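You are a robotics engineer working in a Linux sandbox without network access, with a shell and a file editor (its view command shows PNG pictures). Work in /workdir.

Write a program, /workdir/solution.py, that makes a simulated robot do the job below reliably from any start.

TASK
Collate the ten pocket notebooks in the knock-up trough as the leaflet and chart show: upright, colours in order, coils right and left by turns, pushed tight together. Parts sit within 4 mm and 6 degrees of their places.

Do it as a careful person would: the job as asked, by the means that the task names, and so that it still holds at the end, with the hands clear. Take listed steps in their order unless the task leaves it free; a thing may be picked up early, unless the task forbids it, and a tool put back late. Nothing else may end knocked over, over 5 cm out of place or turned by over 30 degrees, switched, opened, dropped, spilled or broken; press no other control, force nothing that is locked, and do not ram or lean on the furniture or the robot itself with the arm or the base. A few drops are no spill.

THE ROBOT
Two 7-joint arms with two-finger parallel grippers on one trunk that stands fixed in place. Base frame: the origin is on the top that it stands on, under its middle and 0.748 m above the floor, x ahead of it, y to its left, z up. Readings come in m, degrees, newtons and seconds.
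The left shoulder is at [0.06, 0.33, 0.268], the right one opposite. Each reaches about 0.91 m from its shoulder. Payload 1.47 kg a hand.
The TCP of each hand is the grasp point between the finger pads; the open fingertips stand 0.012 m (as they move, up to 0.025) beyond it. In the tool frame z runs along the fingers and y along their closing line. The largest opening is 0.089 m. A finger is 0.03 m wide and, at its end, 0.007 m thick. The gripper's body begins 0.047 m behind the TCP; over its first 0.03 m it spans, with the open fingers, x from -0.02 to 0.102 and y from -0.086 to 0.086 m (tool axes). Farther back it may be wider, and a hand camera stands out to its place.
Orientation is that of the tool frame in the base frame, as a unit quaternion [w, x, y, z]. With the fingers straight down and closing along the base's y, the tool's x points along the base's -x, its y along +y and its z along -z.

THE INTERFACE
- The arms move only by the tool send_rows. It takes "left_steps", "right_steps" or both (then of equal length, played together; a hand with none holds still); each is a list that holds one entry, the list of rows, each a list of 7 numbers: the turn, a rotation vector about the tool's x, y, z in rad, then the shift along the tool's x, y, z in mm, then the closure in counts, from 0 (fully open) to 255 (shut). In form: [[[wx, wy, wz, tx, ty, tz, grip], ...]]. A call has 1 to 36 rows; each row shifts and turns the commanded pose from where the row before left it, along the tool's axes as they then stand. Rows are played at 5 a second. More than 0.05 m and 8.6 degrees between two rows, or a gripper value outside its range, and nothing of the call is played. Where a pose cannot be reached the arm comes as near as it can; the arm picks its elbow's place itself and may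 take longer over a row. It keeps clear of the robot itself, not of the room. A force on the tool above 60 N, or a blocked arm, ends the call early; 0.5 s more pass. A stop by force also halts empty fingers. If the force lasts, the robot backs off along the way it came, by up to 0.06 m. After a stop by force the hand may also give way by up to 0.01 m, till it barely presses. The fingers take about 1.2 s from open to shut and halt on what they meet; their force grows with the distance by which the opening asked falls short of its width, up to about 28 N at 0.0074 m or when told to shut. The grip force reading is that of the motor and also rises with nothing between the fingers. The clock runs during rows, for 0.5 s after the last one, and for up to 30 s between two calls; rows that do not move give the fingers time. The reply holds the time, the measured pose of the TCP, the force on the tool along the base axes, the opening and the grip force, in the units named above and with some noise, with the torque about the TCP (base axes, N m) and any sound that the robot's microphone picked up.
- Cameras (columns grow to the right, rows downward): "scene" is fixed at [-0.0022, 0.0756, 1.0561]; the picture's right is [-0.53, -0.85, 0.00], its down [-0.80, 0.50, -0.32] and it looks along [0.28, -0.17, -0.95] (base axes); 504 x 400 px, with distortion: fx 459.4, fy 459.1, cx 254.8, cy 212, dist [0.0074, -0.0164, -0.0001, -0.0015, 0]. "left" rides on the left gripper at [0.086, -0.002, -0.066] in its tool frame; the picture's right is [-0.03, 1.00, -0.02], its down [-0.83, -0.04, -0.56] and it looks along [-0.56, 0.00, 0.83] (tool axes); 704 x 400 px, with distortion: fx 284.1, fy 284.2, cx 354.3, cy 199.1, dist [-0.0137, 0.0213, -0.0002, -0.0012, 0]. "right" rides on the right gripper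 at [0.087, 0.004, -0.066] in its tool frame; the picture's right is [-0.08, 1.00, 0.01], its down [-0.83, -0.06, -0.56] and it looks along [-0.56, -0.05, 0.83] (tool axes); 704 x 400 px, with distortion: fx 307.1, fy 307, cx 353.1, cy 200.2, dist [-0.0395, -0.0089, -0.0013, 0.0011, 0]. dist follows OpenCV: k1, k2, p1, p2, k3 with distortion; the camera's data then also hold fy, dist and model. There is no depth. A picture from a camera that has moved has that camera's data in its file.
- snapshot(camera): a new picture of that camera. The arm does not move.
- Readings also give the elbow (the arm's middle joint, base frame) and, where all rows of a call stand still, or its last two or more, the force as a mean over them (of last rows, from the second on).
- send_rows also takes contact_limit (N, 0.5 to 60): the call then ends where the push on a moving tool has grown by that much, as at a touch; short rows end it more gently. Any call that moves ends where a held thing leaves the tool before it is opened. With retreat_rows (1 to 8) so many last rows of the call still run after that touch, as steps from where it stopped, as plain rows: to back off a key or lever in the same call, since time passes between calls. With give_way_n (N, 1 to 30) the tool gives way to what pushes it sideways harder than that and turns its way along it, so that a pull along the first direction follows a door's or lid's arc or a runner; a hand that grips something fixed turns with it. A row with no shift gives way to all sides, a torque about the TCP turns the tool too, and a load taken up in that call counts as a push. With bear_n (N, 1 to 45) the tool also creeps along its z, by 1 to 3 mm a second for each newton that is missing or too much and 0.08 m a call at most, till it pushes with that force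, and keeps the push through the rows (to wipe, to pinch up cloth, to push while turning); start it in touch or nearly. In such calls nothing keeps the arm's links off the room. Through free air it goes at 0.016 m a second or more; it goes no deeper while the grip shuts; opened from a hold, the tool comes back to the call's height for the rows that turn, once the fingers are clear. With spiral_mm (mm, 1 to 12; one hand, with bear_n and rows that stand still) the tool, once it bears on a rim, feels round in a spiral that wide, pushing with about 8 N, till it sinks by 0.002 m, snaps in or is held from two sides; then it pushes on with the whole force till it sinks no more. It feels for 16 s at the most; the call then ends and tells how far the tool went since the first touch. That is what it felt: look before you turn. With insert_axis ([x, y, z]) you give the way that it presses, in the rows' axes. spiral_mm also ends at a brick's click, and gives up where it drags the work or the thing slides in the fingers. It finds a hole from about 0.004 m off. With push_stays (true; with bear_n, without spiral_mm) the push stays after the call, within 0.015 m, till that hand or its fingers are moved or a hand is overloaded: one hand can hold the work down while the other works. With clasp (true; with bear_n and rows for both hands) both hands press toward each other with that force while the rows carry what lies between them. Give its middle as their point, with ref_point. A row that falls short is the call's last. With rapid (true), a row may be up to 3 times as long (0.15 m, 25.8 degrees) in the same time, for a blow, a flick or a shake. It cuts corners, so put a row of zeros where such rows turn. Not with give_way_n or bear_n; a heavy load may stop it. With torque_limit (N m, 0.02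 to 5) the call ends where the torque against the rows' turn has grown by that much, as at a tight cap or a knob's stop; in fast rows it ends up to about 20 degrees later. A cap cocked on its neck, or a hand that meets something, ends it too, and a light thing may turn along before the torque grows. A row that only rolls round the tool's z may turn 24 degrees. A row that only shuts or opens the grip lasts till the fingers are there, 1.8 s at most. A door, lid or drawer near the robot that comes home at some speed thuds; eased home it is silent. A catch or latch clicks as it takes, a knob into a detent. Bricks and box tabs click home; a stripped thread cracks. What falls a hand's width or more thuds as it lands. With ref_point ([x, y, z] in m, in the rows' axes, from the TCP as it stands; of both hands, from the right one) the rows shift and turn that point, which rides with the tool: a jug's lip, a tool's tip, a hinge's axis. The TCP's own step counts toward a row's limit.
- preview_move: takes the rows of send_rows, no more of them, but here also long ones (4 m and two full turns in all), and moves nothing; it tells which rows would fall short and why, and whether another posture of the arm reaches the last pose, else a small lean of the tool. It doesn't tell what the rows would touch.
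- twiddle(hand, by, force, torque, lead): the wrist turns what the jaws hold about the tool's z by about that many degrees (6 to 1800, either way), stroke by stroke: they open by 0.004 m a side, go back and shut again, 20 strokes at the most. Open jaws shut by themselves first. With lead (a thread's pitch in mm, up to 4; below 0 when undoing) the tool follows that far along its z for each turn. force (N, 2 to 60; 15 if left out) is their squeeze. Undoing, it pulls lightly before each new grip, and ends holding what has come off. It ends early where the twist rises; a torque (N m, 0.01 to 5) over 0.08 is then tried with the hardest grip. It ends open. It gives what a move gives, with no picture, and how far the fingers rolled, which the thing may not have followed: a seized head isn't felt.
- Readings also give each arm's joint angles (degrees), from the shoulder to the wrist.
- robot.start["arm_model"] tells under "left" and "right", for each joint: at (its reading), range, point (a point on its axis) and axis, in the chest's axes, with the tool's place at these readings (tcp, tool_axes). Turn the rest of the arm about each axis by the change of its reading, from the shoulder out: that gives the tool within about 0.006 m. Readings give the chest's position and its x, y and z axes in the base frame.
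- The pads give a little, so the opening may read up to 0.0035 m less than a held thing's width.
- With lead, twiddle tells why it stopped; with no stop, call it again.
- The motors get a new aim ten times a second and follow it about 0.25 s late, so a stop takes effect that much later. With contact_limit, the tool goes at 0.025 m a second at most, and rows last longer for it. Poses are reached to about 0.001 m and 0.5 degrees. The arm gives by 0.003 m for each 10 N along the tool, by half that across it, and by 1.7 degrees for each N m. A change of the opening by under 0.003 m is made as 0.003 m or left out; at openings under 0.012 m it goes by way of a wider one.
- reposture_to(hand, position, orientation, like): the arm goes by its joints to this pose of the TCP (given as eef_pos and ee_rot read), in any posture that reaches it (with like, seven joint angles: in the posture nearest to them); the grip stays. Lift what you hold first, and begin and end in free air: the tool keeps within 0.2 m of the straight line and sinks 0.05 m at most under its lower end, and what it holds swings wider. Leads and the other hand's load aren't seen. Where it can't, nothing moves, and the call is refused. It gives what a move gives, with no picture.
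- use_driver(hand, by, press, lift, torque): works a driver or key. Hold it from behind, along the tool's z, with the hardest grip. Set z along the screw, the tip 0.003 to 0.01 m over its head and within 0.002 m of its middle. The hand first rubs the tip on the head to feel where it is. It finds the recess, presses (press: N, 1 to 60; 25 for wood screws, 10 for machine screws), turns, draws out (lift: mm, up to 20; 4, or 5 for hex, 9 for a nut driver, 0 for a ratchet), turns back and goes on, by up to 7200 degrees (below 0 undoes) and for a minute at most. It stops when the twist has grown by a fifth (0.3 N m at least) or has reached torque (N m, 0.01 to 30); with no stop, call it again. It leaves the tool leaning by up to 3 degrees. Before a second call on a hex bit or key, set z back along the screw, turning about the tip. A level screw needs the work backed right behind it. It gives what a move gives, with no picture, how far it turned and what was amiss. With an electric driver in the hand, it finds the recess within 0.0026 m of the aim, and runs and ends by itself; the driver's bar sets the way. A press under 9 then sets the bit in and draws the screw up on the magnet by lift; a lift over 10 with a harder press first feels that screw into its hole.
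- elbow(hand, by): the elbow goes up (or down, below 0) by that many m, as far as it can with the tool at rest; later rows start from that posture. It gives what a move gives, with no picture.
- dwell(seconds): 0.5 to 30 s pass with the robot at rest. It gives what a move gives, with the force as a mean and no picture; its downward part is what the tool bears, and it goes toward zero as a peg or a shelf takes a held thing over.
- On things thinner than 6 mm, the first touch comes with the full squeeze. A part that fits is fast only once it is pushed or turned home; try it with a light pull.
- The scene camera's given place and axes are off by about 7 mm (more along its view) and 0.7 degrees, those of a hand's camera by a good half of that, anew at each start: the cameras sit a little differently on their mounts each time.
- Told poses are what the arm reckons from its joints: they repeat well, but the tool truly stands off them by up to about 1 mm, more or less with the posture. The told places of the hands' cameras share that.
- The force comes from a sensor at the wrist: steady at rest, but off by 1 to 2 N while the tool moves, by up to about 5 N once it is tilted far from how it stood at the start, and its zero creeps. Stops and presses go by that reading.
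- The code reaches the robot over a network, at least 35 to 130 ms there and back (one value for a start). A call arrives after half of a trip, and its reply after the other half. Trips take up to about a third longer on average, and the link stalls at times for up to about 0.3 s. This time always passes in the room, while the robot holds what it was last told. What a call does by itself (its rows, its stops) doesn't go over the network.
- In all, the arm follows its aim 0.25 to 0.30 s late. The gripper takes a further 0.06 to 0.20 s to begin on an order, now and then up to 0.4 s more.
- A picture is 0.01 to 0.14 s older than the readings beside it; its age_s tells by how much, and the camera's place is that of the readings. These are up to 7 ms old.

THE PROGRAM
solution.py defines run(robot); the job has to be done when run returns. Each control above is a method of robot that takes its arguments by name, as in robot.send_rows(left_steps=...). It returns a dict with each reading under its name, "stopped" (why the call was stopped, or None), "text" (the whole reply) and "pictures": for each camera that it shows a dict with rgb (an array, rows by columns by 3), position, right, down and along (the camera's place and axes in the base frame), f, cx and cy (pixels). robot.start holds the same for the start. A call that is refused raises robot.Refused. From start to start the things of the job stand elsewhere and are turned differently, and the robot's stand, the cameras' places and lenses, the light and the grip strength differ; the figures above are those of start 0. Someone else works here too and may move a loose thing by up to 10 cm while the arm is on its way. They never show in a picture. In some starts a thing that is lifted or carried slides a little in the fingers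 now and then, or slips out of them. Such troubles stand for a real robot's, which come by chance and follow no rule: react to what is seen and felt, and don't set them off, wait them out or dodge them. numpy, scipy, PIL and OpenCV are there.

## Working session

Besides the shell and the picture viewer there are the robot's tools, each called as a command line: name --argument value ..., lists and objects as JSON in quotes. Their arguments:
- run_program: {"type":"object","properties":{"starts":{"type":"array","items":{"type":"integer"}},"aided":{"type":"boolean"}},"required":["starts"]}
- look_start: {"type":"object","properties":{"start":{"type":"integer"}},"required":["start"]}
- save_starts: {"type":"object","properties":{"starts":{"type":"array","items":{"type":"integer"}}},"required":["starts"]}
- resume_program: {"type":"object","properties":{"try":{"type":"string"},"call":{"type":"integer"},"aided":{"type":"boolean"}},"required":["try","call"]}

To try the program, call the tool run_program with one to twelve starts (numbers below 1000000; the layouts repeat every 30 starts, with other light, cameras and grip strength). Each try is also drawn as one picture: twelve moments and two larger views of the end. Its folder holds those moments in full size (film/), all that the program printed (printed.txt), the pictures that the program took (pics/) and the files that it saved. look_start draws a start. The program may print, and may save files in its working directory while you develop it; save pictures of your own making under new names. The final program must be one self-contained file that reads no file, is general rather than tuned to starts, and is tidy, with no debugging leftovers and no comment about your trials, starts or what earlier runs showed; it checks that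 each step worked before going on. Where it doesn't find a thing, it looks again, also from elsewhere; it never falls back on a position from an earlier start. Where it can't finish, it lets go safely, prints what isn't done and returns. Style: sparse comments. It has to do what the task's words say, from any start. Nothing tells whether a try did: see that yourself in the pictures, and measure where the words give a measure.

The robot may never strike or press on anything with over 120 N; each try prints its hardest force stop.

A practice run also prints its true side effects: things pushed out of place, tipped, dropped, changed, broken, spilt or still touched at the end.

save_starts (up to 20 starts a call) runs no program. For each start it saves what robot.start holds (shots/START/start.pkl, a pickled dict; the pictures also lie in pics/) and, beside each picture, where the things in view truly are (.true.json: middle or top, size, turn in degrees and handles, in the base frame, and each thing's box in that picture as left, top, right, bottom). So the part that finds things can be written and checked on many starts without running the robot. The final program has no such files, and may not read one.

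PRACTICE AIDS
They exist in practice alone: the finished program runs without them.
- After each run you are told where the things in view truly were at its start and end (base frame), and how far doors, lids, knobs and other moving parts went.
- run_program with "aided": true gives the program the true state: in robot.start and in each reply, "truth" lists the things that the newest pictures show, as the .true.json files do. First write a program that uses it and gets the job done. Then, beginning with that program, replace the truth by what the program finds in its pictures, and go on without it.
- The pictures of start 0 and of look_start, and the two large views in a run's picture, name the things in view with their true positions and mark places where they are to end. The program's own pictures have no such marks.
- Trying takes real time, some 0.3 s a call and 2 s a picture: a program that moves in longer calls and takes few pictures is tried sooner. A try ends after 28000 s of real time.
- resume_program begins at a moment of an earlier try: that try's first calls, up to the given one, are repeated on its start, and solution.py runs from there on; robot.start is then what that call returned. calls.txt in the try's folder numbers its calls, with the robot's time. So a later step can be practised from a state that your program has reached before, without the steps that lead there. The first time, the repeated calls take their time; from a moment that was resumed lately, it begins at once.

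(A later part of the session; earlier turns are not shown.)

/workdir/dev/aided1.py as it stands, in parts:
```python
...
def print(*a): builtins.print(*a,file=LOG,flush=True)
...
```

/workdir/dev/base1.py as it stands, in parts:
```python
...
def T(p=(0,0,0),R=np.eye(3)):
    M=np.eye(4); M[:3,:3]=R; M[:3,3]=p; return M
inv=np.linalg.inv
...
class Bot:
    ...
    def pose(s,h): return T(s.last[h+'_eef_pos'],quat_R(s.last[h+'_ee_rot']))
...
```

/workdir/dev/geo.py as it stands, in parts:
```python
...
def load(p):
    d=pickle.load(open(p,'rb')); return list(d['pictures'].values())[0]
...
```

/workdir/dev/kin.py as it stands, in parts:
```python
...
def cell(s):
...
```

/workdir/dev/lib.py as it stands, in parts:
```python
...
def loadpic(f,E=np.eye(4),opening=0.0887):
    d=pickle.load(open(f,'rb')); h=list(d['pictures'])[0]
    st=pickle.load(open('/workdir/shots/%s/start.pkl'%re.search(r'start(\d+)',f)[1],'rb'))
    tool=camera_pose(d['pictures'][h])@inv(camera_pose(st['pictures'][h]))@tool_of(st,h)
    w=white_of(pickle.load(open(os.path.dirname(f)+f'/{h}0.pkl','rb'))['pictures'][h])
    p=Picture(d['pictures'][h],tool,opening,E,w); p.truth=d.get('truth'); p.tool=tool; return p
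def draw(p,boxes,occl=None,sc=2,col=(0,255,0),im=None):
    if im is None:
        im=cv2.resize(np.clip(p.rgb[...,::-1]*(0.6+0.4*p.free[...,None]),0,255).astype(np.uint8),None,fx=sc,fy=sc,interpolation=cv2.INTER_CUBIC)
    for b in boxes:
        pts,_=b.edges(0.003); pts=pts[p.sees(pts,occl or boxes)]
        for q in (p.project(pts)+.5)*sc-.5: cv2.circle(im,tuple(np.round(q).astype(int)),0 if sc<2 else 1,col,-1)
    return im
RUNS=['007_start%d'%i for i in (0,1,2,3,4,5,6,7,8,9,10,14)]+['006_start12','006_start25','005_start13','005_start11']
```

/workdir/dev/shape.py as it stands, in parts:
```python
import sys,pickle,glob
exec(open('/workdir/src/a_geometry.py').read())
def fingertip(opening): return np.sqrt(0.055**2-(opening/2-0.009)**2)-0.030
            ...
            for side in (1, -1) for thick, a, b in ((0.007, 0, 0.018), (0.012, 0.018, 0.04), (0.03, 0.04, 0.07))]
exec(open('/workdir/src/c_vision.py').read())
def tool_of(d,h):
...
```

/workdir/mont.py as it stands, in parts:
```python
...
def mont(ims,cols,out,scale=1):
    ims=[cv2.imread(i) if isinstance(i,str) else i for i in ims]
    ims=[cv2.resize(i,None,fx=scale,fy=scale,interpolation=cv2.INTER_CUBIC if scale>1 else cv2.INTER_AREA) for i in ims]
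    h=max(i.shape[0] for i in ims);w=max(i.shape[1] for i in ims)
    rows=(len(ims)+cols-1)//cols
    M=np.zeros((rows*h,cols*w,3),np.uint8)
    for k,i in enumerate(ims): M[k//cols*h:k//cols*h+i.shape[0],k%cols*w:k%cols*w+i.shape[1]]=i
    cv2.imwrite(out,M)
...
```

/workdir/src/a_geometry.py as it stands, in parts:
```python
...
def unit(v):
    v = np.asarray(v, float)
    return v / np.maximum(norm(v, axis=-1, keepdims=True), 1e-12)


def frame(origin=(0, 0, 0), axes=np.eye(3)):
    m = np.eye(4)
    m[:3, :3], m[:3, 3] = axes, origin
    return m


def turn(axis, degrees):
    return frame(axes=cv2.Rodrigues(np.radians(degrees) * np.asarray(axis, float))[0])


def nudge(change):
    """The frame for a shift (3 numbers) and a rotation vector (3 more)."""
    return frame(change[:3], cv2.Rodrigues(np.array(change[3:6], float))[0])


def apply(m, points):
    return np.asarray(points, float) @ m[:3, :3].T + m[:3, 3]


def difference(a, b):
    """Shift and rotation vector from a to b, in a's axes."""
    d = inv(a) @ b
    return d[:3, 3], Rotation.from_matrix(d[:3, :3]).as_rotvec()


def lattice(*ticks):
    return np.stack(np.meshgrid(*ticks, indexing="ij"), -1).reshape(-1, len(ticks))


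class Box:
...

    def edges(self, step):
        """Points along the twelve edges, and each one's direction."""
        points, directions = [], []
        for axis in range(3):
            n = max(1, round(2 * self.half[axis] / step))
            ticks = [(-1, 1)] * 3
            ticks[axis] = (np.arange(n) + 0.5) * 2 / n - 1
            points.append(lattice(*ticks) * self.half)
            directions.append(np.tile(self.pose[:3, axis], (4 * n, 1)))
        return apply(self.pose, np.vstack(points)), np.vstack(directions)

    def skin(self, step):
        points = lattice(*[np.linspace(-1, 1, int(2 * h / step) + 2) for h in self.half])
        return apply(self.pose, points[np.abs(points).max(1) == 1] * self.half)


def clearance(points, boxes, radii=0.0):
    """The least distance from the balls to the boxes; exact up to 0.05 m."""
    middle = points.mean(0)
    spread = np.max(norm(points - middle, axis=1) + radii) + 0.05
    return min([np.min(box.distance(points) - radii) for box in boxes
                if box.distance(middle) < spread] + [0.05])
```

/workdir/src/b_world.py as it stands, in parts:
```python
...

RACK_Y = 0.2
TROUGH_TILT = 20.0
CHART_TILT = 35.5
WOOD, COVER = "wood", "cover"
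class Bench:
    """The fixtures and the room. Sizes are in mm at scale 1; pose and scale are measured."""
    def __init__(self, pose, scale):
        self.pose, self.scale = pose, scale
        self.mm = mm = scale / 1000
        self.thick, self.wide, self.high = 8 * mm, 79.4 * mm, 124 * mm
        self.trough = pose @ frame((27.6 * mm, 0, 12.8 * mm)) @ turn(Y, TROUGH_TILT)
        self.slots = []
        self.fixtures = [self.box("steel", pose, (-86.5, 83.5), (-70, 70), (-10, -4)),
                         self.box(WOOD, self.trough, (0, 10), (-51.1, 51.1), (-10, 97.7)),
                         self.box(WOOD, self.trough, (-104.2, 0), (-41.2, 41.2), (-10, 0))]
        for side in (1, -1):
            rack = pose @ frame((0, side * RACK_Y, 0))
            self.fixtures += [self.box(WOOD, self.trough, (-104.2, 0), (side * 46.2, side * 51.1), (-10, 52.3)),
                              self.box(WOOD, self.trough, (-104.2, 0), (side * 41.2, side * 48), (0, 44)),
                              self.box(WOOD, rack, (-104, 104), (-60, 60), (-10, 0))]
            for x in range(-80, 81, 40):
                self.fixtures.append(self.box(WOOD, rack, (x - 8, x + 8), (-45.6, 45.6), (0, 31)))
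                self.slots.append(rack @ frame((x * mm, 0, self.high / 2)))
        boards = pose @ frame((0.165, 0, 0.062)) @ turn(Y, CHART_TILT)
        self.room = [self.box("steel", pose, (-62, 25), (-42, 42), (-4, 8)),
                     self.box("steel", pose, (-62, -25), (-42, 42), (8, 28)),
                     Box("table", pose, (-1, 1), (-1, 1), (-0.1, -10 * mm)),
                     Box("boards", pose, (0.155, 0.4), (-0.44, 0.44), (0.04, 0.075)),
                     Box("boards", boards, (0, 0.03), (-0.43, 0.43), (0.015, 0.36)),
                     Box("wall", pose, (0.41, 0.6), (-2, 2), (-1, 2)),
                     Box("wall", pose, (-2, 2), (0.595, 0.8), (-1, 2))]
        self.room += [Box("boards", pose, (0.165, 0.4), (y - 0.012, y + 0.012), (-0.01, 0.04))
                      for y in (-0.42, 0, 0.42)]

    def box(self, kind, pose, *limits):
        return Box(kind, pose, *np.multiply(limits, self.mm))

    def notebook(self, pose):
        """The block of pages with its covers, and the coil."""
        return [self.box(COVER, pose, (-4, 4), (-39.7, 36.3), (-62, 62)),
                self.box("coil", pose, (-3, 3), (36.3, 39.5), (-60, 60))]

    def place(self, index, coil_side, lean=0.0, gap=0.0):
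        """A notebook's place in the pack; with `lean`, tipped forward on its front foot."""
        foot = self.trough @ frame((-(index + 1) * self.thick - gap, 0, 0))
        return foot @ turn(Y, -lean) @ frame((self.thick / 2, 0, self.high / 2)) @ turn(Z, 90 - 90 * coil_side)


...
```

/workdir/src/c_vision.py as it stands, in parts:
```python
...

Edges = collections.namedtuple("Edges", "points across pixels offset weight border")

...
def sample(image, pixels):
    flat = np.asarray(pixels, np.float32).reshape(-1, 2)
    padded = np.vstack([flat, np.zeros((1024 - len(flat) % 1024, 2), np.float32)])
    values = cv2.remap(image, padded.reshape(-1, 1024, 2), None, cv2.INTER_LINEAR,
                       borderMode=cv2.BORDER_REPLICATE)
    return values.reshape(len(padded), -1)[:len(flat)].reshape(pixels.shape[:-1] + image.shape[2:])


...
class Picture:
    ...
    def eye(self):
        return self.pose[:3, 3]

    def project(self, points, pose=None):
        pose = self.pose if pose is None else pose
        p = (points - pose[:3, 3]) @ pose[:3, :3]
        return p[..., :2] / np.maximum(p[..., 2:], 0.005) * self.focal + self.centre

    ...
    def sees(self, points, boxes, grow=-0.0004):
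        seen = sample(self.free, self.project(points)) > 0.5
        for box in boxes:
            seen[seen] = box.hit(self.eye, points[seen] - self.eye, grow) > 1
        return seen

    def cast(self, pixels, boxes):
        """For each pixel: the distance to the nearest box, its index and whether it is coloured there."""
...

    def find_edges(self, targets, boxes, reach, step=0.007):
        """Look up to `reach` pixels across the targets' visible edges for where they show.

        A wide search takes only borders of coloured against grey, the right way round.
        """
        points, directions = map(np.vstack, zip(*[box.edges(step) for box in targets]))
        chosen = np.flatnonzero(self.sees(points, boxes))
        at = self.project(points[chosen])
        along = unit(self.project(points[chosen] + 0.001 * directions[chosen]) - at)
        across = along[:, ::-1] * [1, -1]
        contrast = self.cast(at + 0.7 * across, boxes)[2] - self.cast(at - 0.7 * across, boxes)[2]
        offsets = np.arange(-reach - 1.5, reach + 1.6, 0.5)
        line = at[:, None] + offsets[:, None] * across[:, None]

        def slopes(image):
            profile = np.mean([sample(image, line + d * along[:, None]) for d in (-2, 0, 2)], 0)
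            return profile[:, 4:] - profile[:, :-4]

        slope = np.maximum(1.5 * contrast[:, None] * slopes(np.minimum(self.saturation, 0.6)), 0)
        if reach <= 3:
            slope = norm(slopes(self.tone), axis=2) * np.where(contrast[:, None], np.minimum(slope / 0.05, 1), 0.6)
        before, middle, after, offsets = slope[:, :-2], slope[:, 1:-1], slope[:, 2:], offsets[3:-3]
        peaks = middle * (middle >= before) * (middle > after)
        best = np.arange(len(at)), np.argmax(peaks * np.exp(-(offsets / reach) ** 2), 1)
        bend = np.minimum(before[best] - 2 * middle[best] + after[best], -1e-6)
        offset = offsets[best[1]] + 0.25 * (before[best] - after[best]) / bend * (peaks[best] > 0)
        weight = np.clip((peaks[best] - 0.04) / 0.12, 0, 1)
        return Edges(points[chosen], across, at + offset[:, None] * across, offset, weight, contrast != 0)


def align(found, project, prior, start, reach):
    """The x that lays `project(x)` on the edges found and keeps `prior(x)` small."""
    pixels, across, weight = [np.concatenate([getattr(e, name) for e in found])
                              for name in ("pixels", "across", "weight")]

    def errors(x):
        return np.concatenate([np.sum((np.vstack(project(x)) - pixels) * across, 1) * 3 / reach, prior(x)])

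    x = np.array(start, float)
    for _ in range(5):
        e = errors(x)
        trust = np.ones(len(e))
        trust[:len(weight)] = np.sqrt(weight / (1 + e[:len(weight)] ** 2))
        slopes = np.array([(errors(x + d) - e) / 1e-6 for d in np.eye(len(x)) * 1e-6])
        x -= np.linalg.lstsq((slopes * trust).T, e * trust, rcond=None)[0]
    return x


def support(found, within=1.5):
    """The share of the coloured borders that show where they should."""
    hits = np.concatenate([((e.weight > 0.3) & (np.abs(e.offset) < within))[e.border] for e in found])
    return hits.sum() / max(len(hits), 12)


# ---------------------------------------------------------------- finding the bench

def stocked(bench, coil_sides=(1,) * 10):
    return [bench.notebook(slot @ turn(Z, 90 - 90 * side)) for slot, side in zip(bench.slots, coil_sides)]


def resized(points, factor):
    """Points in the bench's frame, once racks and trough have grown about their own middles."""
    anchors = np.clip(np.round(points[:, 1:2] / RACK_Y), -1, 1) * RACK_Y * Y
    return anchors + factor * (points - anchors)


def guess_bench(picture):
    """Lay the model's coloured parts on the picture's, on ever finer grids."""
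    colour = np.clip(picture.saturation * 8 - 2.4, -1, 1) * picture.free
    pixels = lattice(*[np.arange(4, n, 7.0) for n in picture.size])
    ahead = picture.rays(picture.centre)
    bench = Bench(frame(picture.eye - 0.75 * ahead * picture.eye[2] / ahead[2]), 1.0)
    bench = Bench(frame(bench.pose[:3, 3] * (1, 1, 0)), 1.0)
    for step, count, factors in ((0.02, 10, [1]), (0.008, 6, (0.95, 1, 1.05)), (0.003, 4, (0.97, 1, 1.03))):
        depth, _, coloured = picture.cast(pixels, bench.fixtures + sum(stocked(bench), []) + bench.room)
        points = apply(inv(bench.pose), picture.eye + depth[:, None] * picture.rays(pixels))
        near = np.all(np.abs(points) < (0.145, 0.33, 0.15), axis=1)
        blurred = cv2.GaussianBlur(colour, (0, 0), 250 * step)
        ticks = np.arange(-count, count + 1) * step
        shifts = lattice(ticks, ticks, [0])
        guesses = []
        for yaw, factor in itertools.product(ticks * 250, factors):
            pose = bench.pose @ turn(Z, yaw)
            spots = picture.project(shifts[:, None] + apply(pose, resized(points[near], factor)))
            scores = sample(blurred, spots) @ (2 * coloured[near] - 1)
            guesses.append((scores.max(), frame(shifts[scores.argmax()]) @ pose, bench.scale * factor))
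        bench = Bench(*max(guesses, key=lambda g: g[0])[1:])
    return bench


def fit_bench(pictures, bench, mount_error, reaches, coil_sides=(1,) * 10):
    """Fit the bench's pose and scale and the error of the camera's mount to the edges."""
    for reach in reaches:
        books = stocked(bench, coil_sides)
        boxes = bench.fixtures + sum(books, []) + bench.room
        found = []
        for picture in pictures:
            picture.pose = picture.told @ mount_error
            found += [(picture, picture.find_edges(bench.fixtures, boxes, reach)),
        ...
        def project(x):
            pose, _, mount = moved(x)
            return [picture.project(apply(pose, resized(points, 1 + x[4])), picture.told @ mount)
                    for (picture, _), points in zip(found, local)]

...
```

```bash
cd /workdir; cat > dev/t2.py <<'E'
from lib import *
fits=pickle.load(open('dev/fits.pkl','rb'))
for run in RUNS:
    C,s=pickle.load(open(f'runs/{run}/cell.pkl','rb'))
    b=Bench(C,s); E=fits[run][2]
    pics=[loadpic(f'runs/{run}/right{i}.pkl') for i in range(6)]
    for reach in (6,4,3,2,2,2,2):
        books=stocked(b); boxes=b.fixtures+sum(books,[])+b.room
        for p in pics: p.pose=p.told@E
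        found=[p.find_edges(b.fixtures,boxes,reach) for p in pics]
        loc=[apply(inv(b.pose),e.points) for e in found]
        x=align(found,lambda x:[p.project(apply(b.pose@nudge(x[:6]),resized(l,1+x[6])),p.told@E@nudge(x[7:])) for p,l in zip(pics,loc)],lambda x:x/.02,np.zeros(13),reach)
        b=Bench(b.pose@nudge(x[:6]),b.scale*(1+x[6])); E=E@nudge(x[7:])
    le=[]
    for k in range(10):
        P=b.slots[k]; foot=frame((0,0,-b.high/2))
        for reach in (4,3,2,2):
            books[k]=b.notebook(P); boxes=b.fixtures+sum(books,[])
            f=[p.find_edges(books[k][:1],boxes,reach) for p in pics]
            loc=[apply(inv(P),e.points) for e in f]
            mv=lambda x:P@foot@nudge([x[0],x[1],0,0,x[2],0])@inv(foot)
            x=align(f,lambda x:[p.project(apply(mv(x),l)) for p,l in zip(pics,loc)],lambda x:x/.02,np.zeros(3),reach); P=mv(x)
        le.append(np.concatenate(difference(b.slots[k]@foot,P@foot))[[0,1,4]]*1000)
    print(run,np.concatenate(difference(C,b.pose))*1000,round((b.scale-s)*1000,1),np.concatenate(difference(np.eye(4),E))*1000,round(support(found),2),np.mean(le,0),np.std(le,0))
E
python3 dev/t2.py
```

```text
007_start0 [0.4 0.5 0.3 0.3 4.7 0.4] -2.4 [ 2.8 -1.3 -4.6 -2.7 -1.3  5.3] 0.85 [-1.4  0.3 17.8] [0.2 0.6 2.1]
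007_start1 [-0.  -0.5  1.1 -2.4  7.   4.7] -4.2 [-6.1  3.7  2.6 -5.5  4.1 -1.9] 0.86 [-1.   0.3 13.1] [0.5 0.3 5.3]
007_start2 [-0.6  0.4  2.1 -0.1  9.3  2.1] -1.7 [ -4.5  -2.7  -0.6  -8.6   5.4 -13. ] 0.87 [-1.2  0.3 14.6] [0.3 0.1 4.1]
007_start3 [-0.3  0.2  1.3 -0.   5.5  0.8] -1.4 [ 1.5  1.6 -2.9 -1.7 -2.1  3.2] 0.87 [-1.2  0.3 15.8] [0.3 0.3 3.8]
007_start4 [-0.1 -0.3  1.5 -0.7  4.9  0.4] -1.5 [ 3.8 -0.3  9.7 -5.3  0.   0.7] 0.83 [-1.4  0.3 18.5] [0.4 0.3 3.4]
007_start5 [ 2.8 -0.8  1.6 -1.2  7.7 -1.2] -2.5 [-0.6 -2.  -1.3 -1.5 -5.2  1.5] 0.84 [ -1.6   0.5 -32.4] [0.4 0.5 3.1]
007_start6 [-0.   0.1  1.5 -1.1  5.3  1.9] -4.6 [ 4.7 -2.7  3.9 -4.3 -2.3  0.7] 0.84 [-1.4  0.3 16.9] [0.3 0.4 3.6]
007_start7 [ 1.7  0.2  2.8  3.2 13.3 -1.1] -4.3 [ 2.6  0.9 -6.7 -9.4 -3.5  5.1] 0.83 [ -2.1   0.4 -22.5] [ 2.   0.7 35.3]
007_start8 [-0.6 -0.2  2.7 -0.7  6.7 -2.2] -2.3 [ 6.3  0.3  4.7  0.6  1.1 -0.7] 0.84 [-1.4  0.3 15.9] [0.3 0.2 3.8]
007_start9 [ 3.7  0.3  0.9 -0.1  6.1  2.3] -3.1 [ 0.1 -2.7 -5.7 -6.2  3.2  5.7] 0.78 [ -2.4   0.3 -13.8] [ 2.4  0.6 45. ]
007_start10 [ 3.7  1.3  0.9  2.5  4.4 -0.7] -1.2 [-0.6 -0.4  2.9 -6.9  0.8 -1.9] 0.84 [ -1.4   0.2 -32. ] [0.2 0.5 2.6]
007_start14 [ 2.9 -0.7  1.6 -0.4  5.5 -2.5] -1.2 [ 3.4 -0.9 -0.1  3.2  1.8  3.6] 0.83 [ -2.1   0.7 -20.2] [ 1.8  0.7 34.5]
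006_start12 [ 3.  -0.9 -0.3 -3.8  6.5  1.4] -1.9 [ 1.  -2.4  0.  -8.1 -1.8  1.4] 0.83 [ -0.9   0.9 -29.9] [1.  1.6 8.6]
006_start25 [ 1.7  0.  -0.  -0.4  3.5  1.7] -3.2 [ 0.2 -2.4  2.2 -3.5 -1.3 -6.9] 0.84 [-1.3  0.2 16.2] [0.4 0.7 3.3]
005_start13 [ 4.1 -0.1  0.1 -0.7  2.7 -1.8] -0.4 [ 0.4 -5.2  2.8 -2.8 -7.1 -4.7] 0.84 [ -1.9   0.1 -27.7] [0.3 0.5 1.8]
005_start11 [ 0.7  0.1  0.8  0.3  5.6 -4.8] -2.1 [  5.3  -2.1  -7.  -11.3   4.2  -9.3] 0.87 [-1.7  0.3 20.8] [0.3 0.1 3.5]
```

```bash
cd /workdir; python3 - <<'E'
s=open('src/c_vision.py').read()
s=s.replace('''"points across pixels offset weight border")''','''"owner spots across offset weight border")''')
s=s.replace('''    def find_edges(self, targets, boxes, reach, step=0.007):''','''    def find_edges(self, targets, boxes, reach):''')
s=s.replace('''        points, directions = map(np.vstack, zip(*[box.edges(step) for box in targets]))
        chosen = np.flatnonzero(self.sees(points, boxes))
        at = self.project(points[chosen])
        along = unit(self.project(points[chosen] + 0.001 * directions[chosen]) - at)
''','''        edges = [box.edges(0.007) for box in targets]
        owner = np.repeat(np.arange(len(targets)), [len(spots) for spots, _ in edges])
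        spots, directions = map(np.vstack, zip(*edges))
        seen = self.sees(on_boxes(targets, owner, spots), boxes)
        owner, spots, directions = owner[seen], spots[seen], directions[seen]
        at = self.project(on_boxes(targets, owner, spots))
        along = unit(self.project(on_boxes(targets, owner, spots + 0.01 * directions)) - at)
''')
s=s.replace('''Edges(points[chosen], across, at + offset[:, None] * across, offset, weight, contrast != 0)''','''Edges(owner, spots, across, offset, weight, contrast != 0)''')
a=s.index('def align('); b=s.index('# ---------------------------------------------------------------- finding the bench')
s=s[:a]+'''def fit(pictures, model, others, start, spread, reaches):
    """Fit x so that the boxes of `model(x)` lie on the pictures' edges.

    `model` gives the boxes and the cameras' poses; `spread` is how far x is apt to lie from zero.
    Also gives the share of the coloured borders that then show where they should.
    """
    x = np.array(start, float)
    for reach in reaches:
        targets, cameras = model(x)
        for picture, camera in zip(pictures, cameras):
            picture.pose = camera
        found = [picture.find_edges(targets, targets + others, reach) for picture in pictures]
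        edges = Edges(*map(np.concatenate, zip(*found)))

        def places(x):
            boxes, cameras = model(x)
            return np.sum(edges.across * np.vstack([p.project(on_boxes(boxes, e.owner, e.spots), camera)
                                                    for p, e, camera in zip(pictures, found, cameras)]), 1)

        slopes = (np.array([places(x + d) for d in np.eye(len(x)) * 1e-6]) - places(x)) / 1e-6
        stiffness, change = np.diag(1 / np.square(spread)), np.zeros(len(x))
        for _ in range(8):
            trust = edges.weight / ((reach / 3) ** 2 + (edges.offset - change @ slopes) ** 2)
            change = np.linalg.solve(slopes * trust @ slopes.T + stiffness,
                                     slopes * trust @ edges.offset - stiffness @ x)
        x += change
    shown = (edges.weight > 0.3) & (np.abs(edges.offset) < 1.5)
    return x, shown[edges.border].sum() / max(edges.border.sum(), 12)


'''+s[b:]
a=s.index('def fit_bench(')
s=s[:a]+'''def fit_bench(pictures, guess, reaches):
    """Fit the bench's pose and scale, the error of the camera's mount and each notebook's lean."""
    def bench_at(x):
        return Bench(guess.pose @ nudge([*x[:3], 0, 0, x[3]]), guess.scale + x[4])

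    def model(x):
        bench = bench_at(x)
        books = [bench.notebook(bench.slot(i, lean))[0] for i, lean in enumerate(x[11:])]
        return bench.fixtures + books, [picture.told @ nudge(x[5:11]) for picture in pictures]

    spread = [0.05, 0.05, 0.004, 0.1, 0.05] + [0.002] * 6 + [1] * 10
    x, support = fit(pictures, model, guess.room, np.zeros(21), spread, reaches)
    return bench_at(x), nudge(x[5:11]), x[11:], support
'''
s=s.replace('''def stocked(bench, coil_sides=(1,) * 10):
    return [bench.notebook(slot @ turn(Z, 90 - 90 * side)) for slot, side in zip(bench.slots, coil_sides)]


''','')
s=s.replace("        depth, _, coloured = picture.cast(pixels, bench.fixtures + sum(stocked(bench), []) + bench.room)","        books = [bench.notebook(bench.slot(i))[0] for i in range(10)]\n        depth, _, coloured = picture.cast(pixels, bench.fixtures + books + bench.room)")
open('src/c_vision.py','w').write(s)

s=open('src/a_geometry.py').read()
a=s.index('    def edges('); b=s.index('    def skin(')
s=s[:a]+'''    def edges(self, step):
        """Spots along the twelve edges, in half sizes, and each one's direction."""
        spots, directions = [], []
        for axis in range(3):
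            n = max(1, round(2 * self.half[axis] / step))
            ticks = [(-1, 1)] * 3
            ticks[axis] = (np.arange(n) + 0.5) * 2 / n - 1
            spots.append(lattice(*ticks))
            directions += [np.eye(3)[axis]] * 4 * n
        return np.vstack(spots), np.array(directions)

'''+s[b:]
s=s.replace('''def clearance(''','''def on_boxes(boxes, owner, spots):
    poses, halves = np.array([box.pose for box in boxes])[owner], np.array([box.half for box in boxes])[owner]
    return np.einsum("nij,nj->ni", poses[:, :3, :3], spots * halves) + poses[:, :3, 3]


def clearance(''')
open('src/a_geometry.py','w').write(s)

s=open('src/b_world.py').read()
s=s.replace("        self.slots = []\n","")
s=s.replace('''            for x in range(-80, 81, 40):
                self.fixtures.append(self.box(WOOD, rack, (x - 8, x + 8), (-45.6, 45.6), (0, 31)))
                self.slots.append(rack @ frame((x * mm, 0, self.high / 2)))
''','''            self.fixtures += [self.box(WOOD, rack, (x - 8, x + 8), (-45.6, 45.6), (0, 31)) for x in SLOTS_X]
''')
s=s.replace("RACK_Y = 0.2\n","RACK_Y = 0.2\nSLOTS_X = (-80, -40, 0, 40, 80)\n")
s=s.replace('''    def place(''','''    def slot(self, index, lean=0.0):
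        """A notebook's pose in a slot, coil left; the left rack's come first."""
        pivot = frame((SLOTS_X[index % 5] * self.mm, RACK_Y if index < 5 else -RACK_Y, 15 * self.mm))
        return self.pose @ pivot @ turn(Y, lean) @ frame((0, 0, 47 * self.mm))

    def place(''')
open('src/b_world.py','w').write(s)
s=open('dev/lib.py').read()
s=s.replace("pts,_=b.edges(0.003); pts=","pts=apply(b.pose,b.edges(0.003)[0]*b.half); pts=")
open('dev/lib.py','w').write(s)
E
cat > dev/shape4.py <<'E'
from lib import *
from multiprocessing import Pool
fits=pickle.load(open('dev/fits.pkl','rb'))
P0=dict(tx=27.6,tz=12.8,sx0=-86.5,sx1=83.5,sy=70,sz0=-10,sz1=-4,bt=10,by=51.1,bh=97.7,L=104.2,ft=10,wi=41.2,wc=46.2,wo=51.1,wh=52.3,wh2=44,px=104,py=60,pz0=-10,pz1=0,kx=8,ky=45.6,kz=31,n0=-39.7,n1=36.3,nt=4,nh=62)
K=list(P0)
def build(pose,s,leans,v):
    p=type('o',(),dict(zip(K,v))); b=Bench(pose,s); mm=s/1000
    tr=pose@frame((p.tx*mm,0,p.tz*mm))@turn(Y,20)
    f=[b.box('steel',pose,(p.sx0,p.sx1),(-p.sy,p.sy),(p.sz0,p.sz1)),b.box(WOOD,tr,(0,p.bt),(-p.by,p.by),(-p.ft,p.bh)),b.box(WOOD,tr,(-p.L,0),(-p.wi,p.wi),(-p.ft,0))]
    for side in (1,-1):
        r=pose@frame((0,side*.2,0))
        f+=[b.box(WOOD,tr,(-p.L,0),(side*p.wc,side*p.wo),(-p.ft,p.wh)),b.box(WOOD,tr,(-p.L,0),(side*p.wi,side*48),(0,p.wh2)),b.box(WOOD,r,(-p.px,p.px),(-p.py,p.py),(p.pz0,p.pz1))]
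        f+=[b.box(WOOD,r,(x-p.kx,x+p.kx),(-p.ky,p.ky),(p.pz1,p.kz)) for x in SLOTS_X]
    return f+[b.box(COVER,b.slot(i,l),(-p.nt,p.nt),(p.n0,p.n1),(-62,p.nh)) for i,l in enumerate(leans)],b.room
D={r:(pickle.load(open(f'runs/{r}/cell.pkl','rb')),[loadpic(f'runs/{r}/right{i}.pkl') for i in range(6)]) for r in RUNS}
def one(a):
    run,x,v,reach=a
    (C,s),pics=D[run]
    def model(y):
        # truth ties: mean notebook centre fixed
        pose=C@nudge([y[0]-np.radians(np.mean(y[11:21]))*0.047*s,y[1],y[2],0,0,y[3]])
        return build(pose,s+y[4],y[11:21],y[21:])[0],[p.told@nudge(y[5:11]) for p in pics]
    room=Bench(C,s).room
    sp=np.array([3e-5]*3+[2e-4,3e-4]+[.002]*6+[1]*10)
    x,q=fit(pics,lambda x:model(np.r_[x,v]),room,x,sp,reach)
    y=np.r_[x,v]; T,cams=model(y)
    for p,c in zip(pics,cams): p.pose=c
    found=[p.find_edges(T,T+room,2) for p in pics]; e=Edges(*map(np.concatenate,zip(*found)))
    def places(y):
        B,cams=model(y); return np.sum(e.across*np.vstack([p.project(on_boxes(B,f.owner,f.spots),c) for p,f,c in zip(pics,found,cams)]),1)
    J=(np.array([places(y+d) for d in np.eye(len(y))*1e-6])-places(y))/1e-6
    w=e.weight/(.44+e.offset**2); H=J*w@J.T; g=J*w@e.offset
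    H[:21,:21]+=np.diag(1/sp**2); g[:21]-=x/sp**2
    A=np.linalg.solve(H[:21,:21],H[:21,21:])
    return x,q,H[21:,21:]-H[21:,:21]@A,g[21:]-A.T@g[:21]
v=np.array(list(P0.values()),float); xs=[np.r_[np.zeros(5),np.concatenate(difference(np.eye(4),fits[r][2])),np.zeros(10)] for r in RUNS]
with Pool(2) as pool:
  for it in range(8):
    R=pool.map(one,[(r,x,v,(6,4,4,3,2) if it==0 else (2,)) for r,x in zip(RUNS,xs)])
    xs=[r[0] for r in R]; v+=1.4*np.linalg.solve(sum(r[2] for r in R)+np.eye(len(v)),sum(r[3] for r in R))
    print(it,np.mean([r[1] for r in R]))
print(dict(zip(K,v.round(1).tolist())))
for r,x in zip(RUNS,xs): print(r,x[:11]*1000,x[11:])
E
time python3 dev/shape4.py
```

```text
0 0.8886349765705093
1 0.9186434908578645
2 0.9367877835723285
3 0.9515507409676187
4 0.9577121703372058
5 0.9602445703967365
6 0.9609855086258374
7 0.9609206195431181
{'tx': 29.5, 'tz': 13.3, 'sx0': -85.8, 'sx1': 86.1, 'sy': 70.8, 'sz0': -7.0, 'sz1': -5.5, 'bt': 10.1, 'by': 50.7, 'bh': 97.9, 'L': 104.3, 'ft': 9.2, 'wi': 41.2, 'wc': 46.2, 'wo': 51.3, 'wh': 52.4, 'wh2': 44.3, 'px': 105.8, 'py': 58.9, 'pz0': -9.6, 'pz1': -0.8, 'kx': 9.6, 'ky': 46.0, 'kz': 31.0, 'n0': -39.5, 'n1': 36.3, 'nt': 3.8, 'nh': 61.5}
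007_start0 [ 0.1  0.3 -0.   0.   0.3  3.1 -1.  -5.7 -2.4 -2.3  5.9] [1.6 1.6 1.6 1.6 1.5 1.5 1.5 1.4 1.4 1.6]
007_start1 [-0.2 -0.2 -0.   1.  -1.1 -5.7  4.7  2.3 -2.2  2.6  1.4] [1.7 1.6 1.6 1.5 1.4 1.7 1.6 1.6 1.5 1.7]
007_start2 [ -0.4   0.2  -0.    0.6  -0.2  -3.8  -1.8   0.1  -4.8   3.3 -12.3] [1.6 1.5 1.6 1.6 1.5 1.8 1.8 1.8 1.8 1.8]
007_start3 [-0.4  0.1 -0.   0.7  0.2  1.7  2.4 -3.   1.  -2.8  3. ] [1.7 1.6 1.6 1.6 1.5 1.7 1.7 1.7 1.7 1.7]
007_start4 [-0.1 -0.1 -0.  -0.   0.1  3.9  0.3 10.1 -2.9 -0.1  1.3] [1.8 1.7 1.6 1.7 1.6 1.6 1.6 1.6 1.5 1.6]
007_start5 [-0.  -0.3 -0.  -0.5 -0.2 -0.6 -1.9 -1.  -0.6 -5.3  1.9] [-1.5 -1.5 -1.6 -1.5 -1.6 -1.6 -1.7 -1.7 -1.6 -1.6]
007_start6 [-0.2  0.1 -0.   0.5 -1.5  4.9 -2.   3.8 -1.9 -2.9  2. ] [1.7 1.6 1.6 1.5 1.4 1.7 1.6 1.6 1.7 1.6]
007_start7 [-0.4  0.1 -0.   0.3 -0.8  3.   0.9 -5.  -8.2 -3.9  4.2] [-1.5 -1.5 -1.6 -1.6 -1.7 -1.4 -1.5 -1.5 -1.4 -1.5]
007_start8 [-0.4  0.  -0.   0.  -1.   6.2  0.4  6.2  3.   2.  -2.5] [1.8 1.7 1.7 1.7 1.5 1.8 1.7 1.6 1.6 1.6]
007_start9 [ 0.3  0.2  0.   0.3  0.2  0.4 -2.  -6.2 -4.9  1.9  7.5] [-1.6 -1.7 -1.7 -1.6 -1.7 -1.7 -1.7 -1.7 -1.7 -1.6]
007_start10 [ 0.5  0.7  0.1  0.1  0.6 -0.3  1.1  2.2 -2.3 -0.3 -2.7] [-1.6 -1.7 -1.6 -1.6 -1.7 -1.7 -1.7 -1.7 -1.8 -1.7]
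007_start14 [ 0.  -0.3  0.  -0.8  0.6  3.4 -0.3  0.1  6.1  2.   2.9] [-1.4 -1.5 -1.6 -1.6 -1.6 -1.7 -1.6 -1.7 -1.8 -1.7]
006_start12 [ 0.4 -0.2  0.1  0.2  0.3  1.9 -0.  -1.8  0.8 -4.3  1.6] [-1.5 -1.7 -1.7 -1.7 -1.7 -1.5 -1.4 -1.4 -1.5 -1.5]
006_start25 [ 0.8  0.1  0.1 -0.1  0.2  0.5 -0.8  0.4  0.5 -3.2 -4.9] [1.6 1.5 1.5 1.5 1.4 1.5 1.5 1.3 1.4 1.5]
005_start13 [ 0.4 -0.  -0.   0.7 -0.3  0.  -3.9  2.   0.7 -5.8 -6.9] [-1.6 -1.7 -1.7 -1.7 -1.9 -1.6 -1.6 -1.7 -1.7 -1.7]
005_start11 [  0.1   0.1  -0.    0.1  -0.8   5.3  -0.8  -7.1  -7.4   4.6 -14. ] [1.7 1.6 1.6 1.6 1.5 1.6 1.5 1.5 1.5 1.5]
real	0m33.823s
user	1m4.168s
sys	0m1.080s
```

```bash
cd /workdir; python3 - <<'E'
s=open('src/b_world.py').read()
for a,b in [("27.6 * mm, 0, 12.8 * mm","29.5 * mm, 0, 13.3 * mm"),("(-86.5, 83.5), (-70, 70), (-10, -4)","(-86, 86), (-70.8, 70.8), (-8, -5.5)"),
 ("(-51.1, 51.1), (-10, 97.7)","(-50.8, 50.8), (-9.5, 97.9)"),("(-41.2, 41.2), (-10, 0)","(-41.2, 41.2), (-9.5, 0)"),("side * 51.1), (-10, 52.3)","side * 51.2), (-9.5, 52.4)"),
 ("(-104, 104), (-60, 60), (-10, 0)","(-105.8, 105.8), (-59, 59), (-9.6, -0.7)"),("(x - 8, x + 8), (-45.6, 45.6)","(x - 9.6, x + 9.6), (-46, 46)"),("(-39.7, 36.3)","(-39.5, 36.3)"),("79.4 * mm","79 * mm")]:
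    assert a in s,a; s=s.replace(a,b)
open('src/b_world.py','w').write(s)
E
cat > dev/t1.py <<'E'
from lib import *
import time
out={}
for run in RUNS:
    C,s=pickle.load(open(f'runs/{run}/cell.pkl','rb'))
    pics=[loadpic(f'runs/{run}/right{i}.pkl') for i in range(6)]
    t0=time.time()
    g=guess_bench(pics[0])
    def err(b): d=difference(C,b.pose); return np.array([*d[0]*1000,d[1][2]*1000,(b.scale-s)*1000])
    b,E,l,q=fit_bench(pics[:1],g,(8,6,4,4))
    b2,E,l,q2=fit_bench(pics,b,(12,8,6,4,4,3,2,2))
    C=C@frame((-np.radians(np.mean(l))*.047*s,0,0))
    print(run,round(q,2),'|',err(b2),round(q2,2),round(l.mean(),1),round(l.std(),1),round(time.time()-t0,1))
    out[run]=(b2.pose,b2.scale,E,l)
pickle.dump(out,open('dev/fits.pkl','wb'))
ims=[draw(loadpic(f'runs/{r}/chart.pkl'),[],sc=1) for r in RUNS[:14:2]+RUNS[-1:]]
mont(ims,2,'v/a.png')
E
python3 dev/t1.py
```

```text
007_start0 0.98 | [ 0.2  0.5 -0.7  0.4  0.3] 0.98 1.5 0.1 2.7
007_start1 0.98 | [-0.2 -0.4 -0.2  3.6 -2.3] 0.96 1.6 0.1 2.4
007_start2 0.97 | [-0.7  0.4  0.5  0.6 -0.4] 0.96 1.7 0.1 2.6
007_start3 0.98 | [-0.5  0.2 -0.2  1.4  0.6] 0.97 1.6 0.1 2.6
007_start4 0.97 | [-0.2 -0.2 -0.6 -0.1  0.7] 0.97 1.6 0.1 2.5
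007_start5 0.91 | [ 0.  -0.5 -0.5 -2.1  0.2] 0.95 -1.6 0.1 2.3
007_start6 0.98 | [-0.3  0.2 -0.   1.  -1.9] 0.97 1.6 0.1 2.7
007_start7 0.91 | [-0.8  0.3  0.7 -0.7 -2. ] 0.95 -1.5 0.1 2.5
007_start8 0.97 | [-0.7  0.   0.7 -1.6 -0.8] 0.96 1.6 0.1 2.5
007_start9 0.97 | [ 0.5  0.3 -0.6  0.8  0.1] 0.97 -1.7 0.1 2.7
007_start10 0.98 | [ 0.7  1.2 -0.3  0.3  0.6] 0.97 -1.7 0.1 2.6
007_start14 0.98 | [-0.  -0.6  0.1 -2.3  1.1] 0.96 -1.6 0.1 2.4
006_start12 0.92 | [ 0.8 -0.6 -0.1  2.2 -0.3] 0.92 -1.6 0.2 2.5
006_start25 0.93 | [ 1.3  0.1 -1.   2.  -0.6] 0.95 1.5 0.1 2.4
005_start13 0.97 | [ 0.6 -0.  -0.3  0.2 -1. ] 0.97 -1.7 0.1 2.3
005_start11 0.93 | [ 0.2  0.2 -0.2 -1.2 -1.6] 0.96 1.6 0.1 2.4
```

View /workdir/v/a.png

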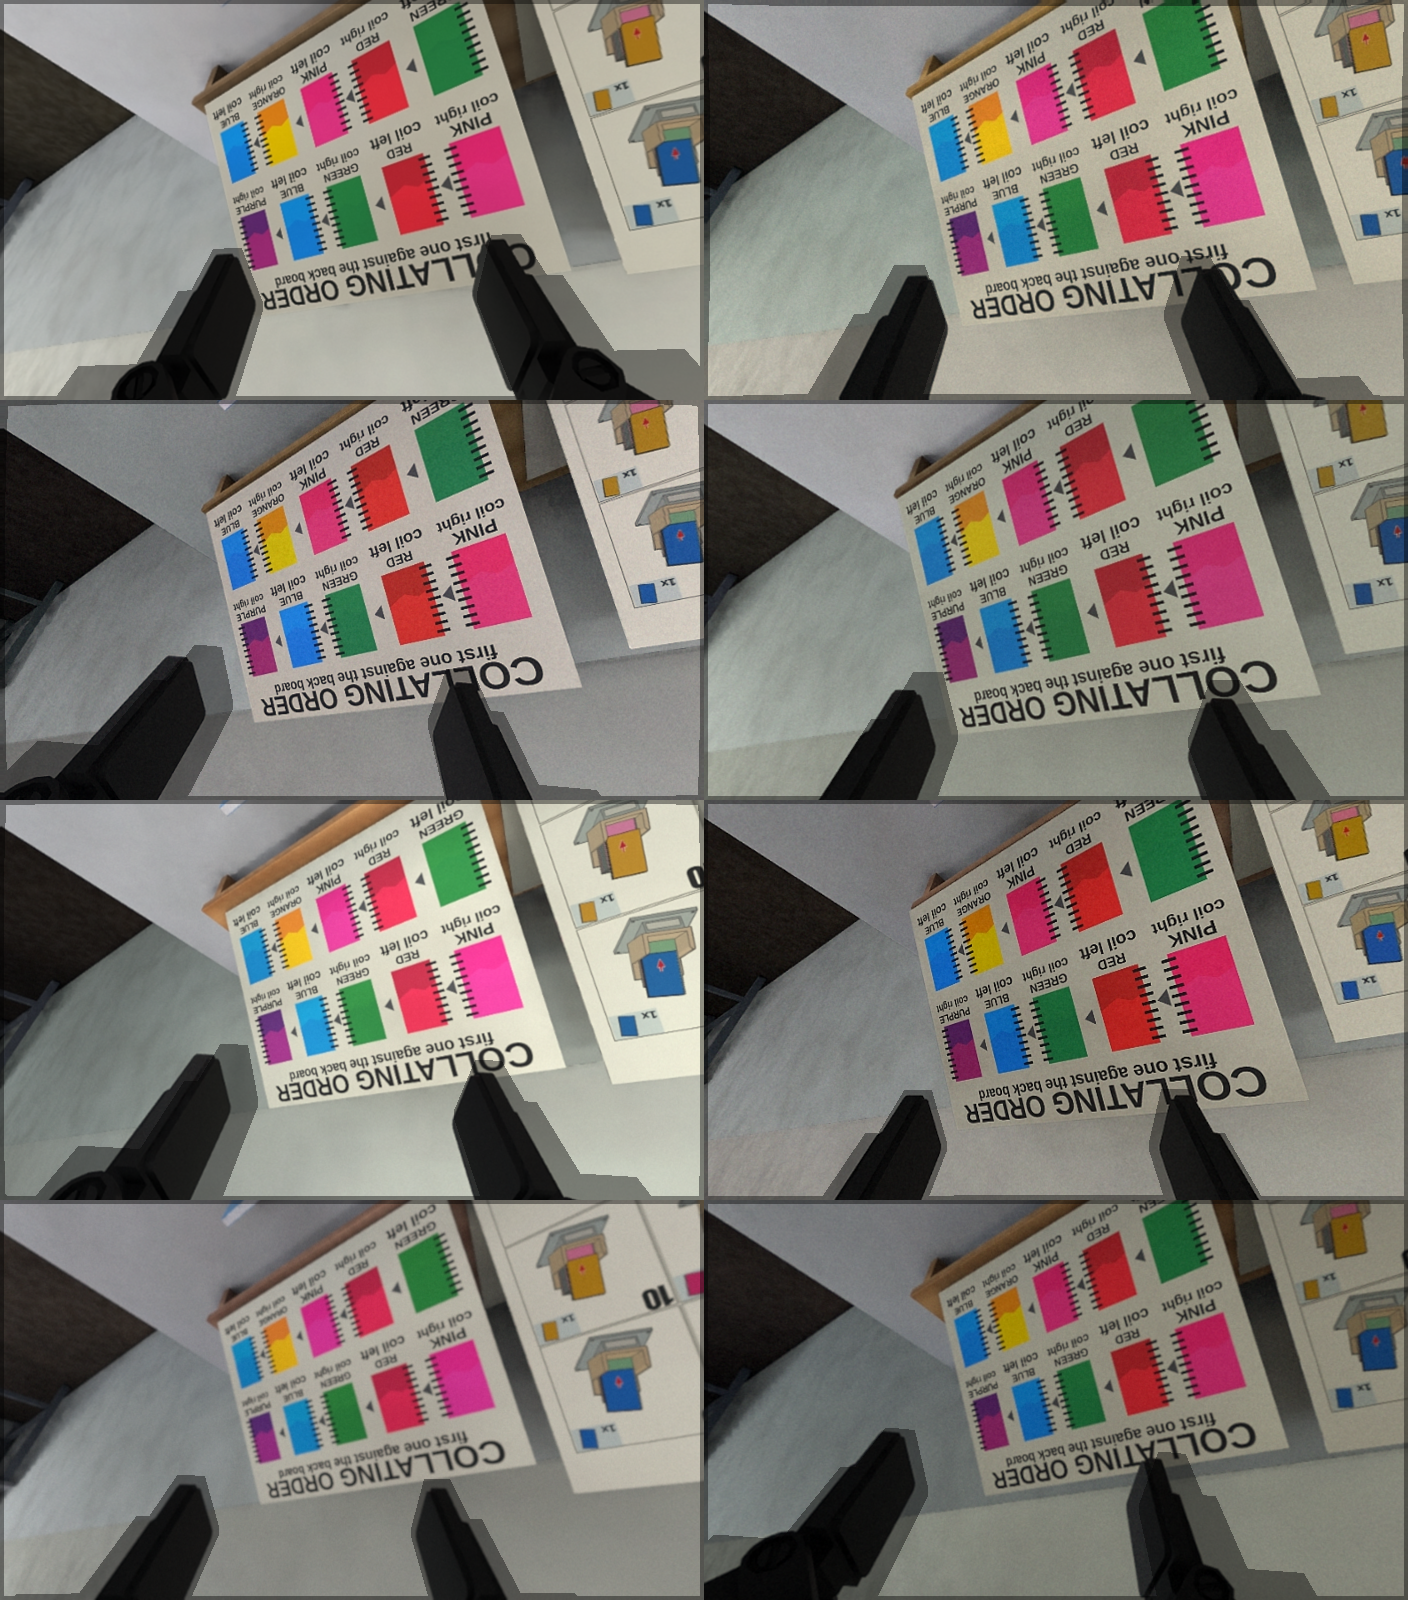

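```bash
cd /workdir; cat > dev/v2.py <<'E'
from lib import *
fits=pickle.load(open('dev/fits.pkl','rb'))
rows=[]
for run in ['007_start0','007_start5','007_start8','006_start12']:
    pose,s,E,l=fits[run]; b=Bench(pose,s)
    books=[b.notebook(b.slot(i,l[i])) for i in range(10)]; boxes=b.fixtures+sum(books,[])
    for vi in (1,0):
        p=loadpic(f'runs/{run}/right{vi}.pkl',E); r=[]
        for i in range(10):
            g=lattice([-4.1],np.arange(64,-64,-1),np.arange(46,-46,-1))[:,[0,2,1]]*b.mm
            pts=apply(b.slot(i,l[i]),g)
            im=sample(p.rgb,p.project(pts))*(0.3+0.7*p.sees(pts,boxes))[:,None]
            r.append(np.clip(im.reshape(128,92,3)[...,::-1]*1.3,0,255).astype(np.uint8))
        rows.append(np.hstack(r))
mont(rows,1,'v/a.png')
mont([draw(loadpic(f'runs/007_start8/right{i}.pkl'),[],sc=1) for i in range(1,6)]+[draw(loadpic(f'runs/007_start8/g2.pkl',opening=.008),[],sc=1),draw(loadpic(f'runs/007_start8/c2.pkl',opening=.008),[],sc=1),draw(loadpic(f'runs/007_start8/p5.pkl',opening=.015),[],sc=1)],2,'v/b.png')
E
python3 dev/v2.py
```

```text
(no output)
```

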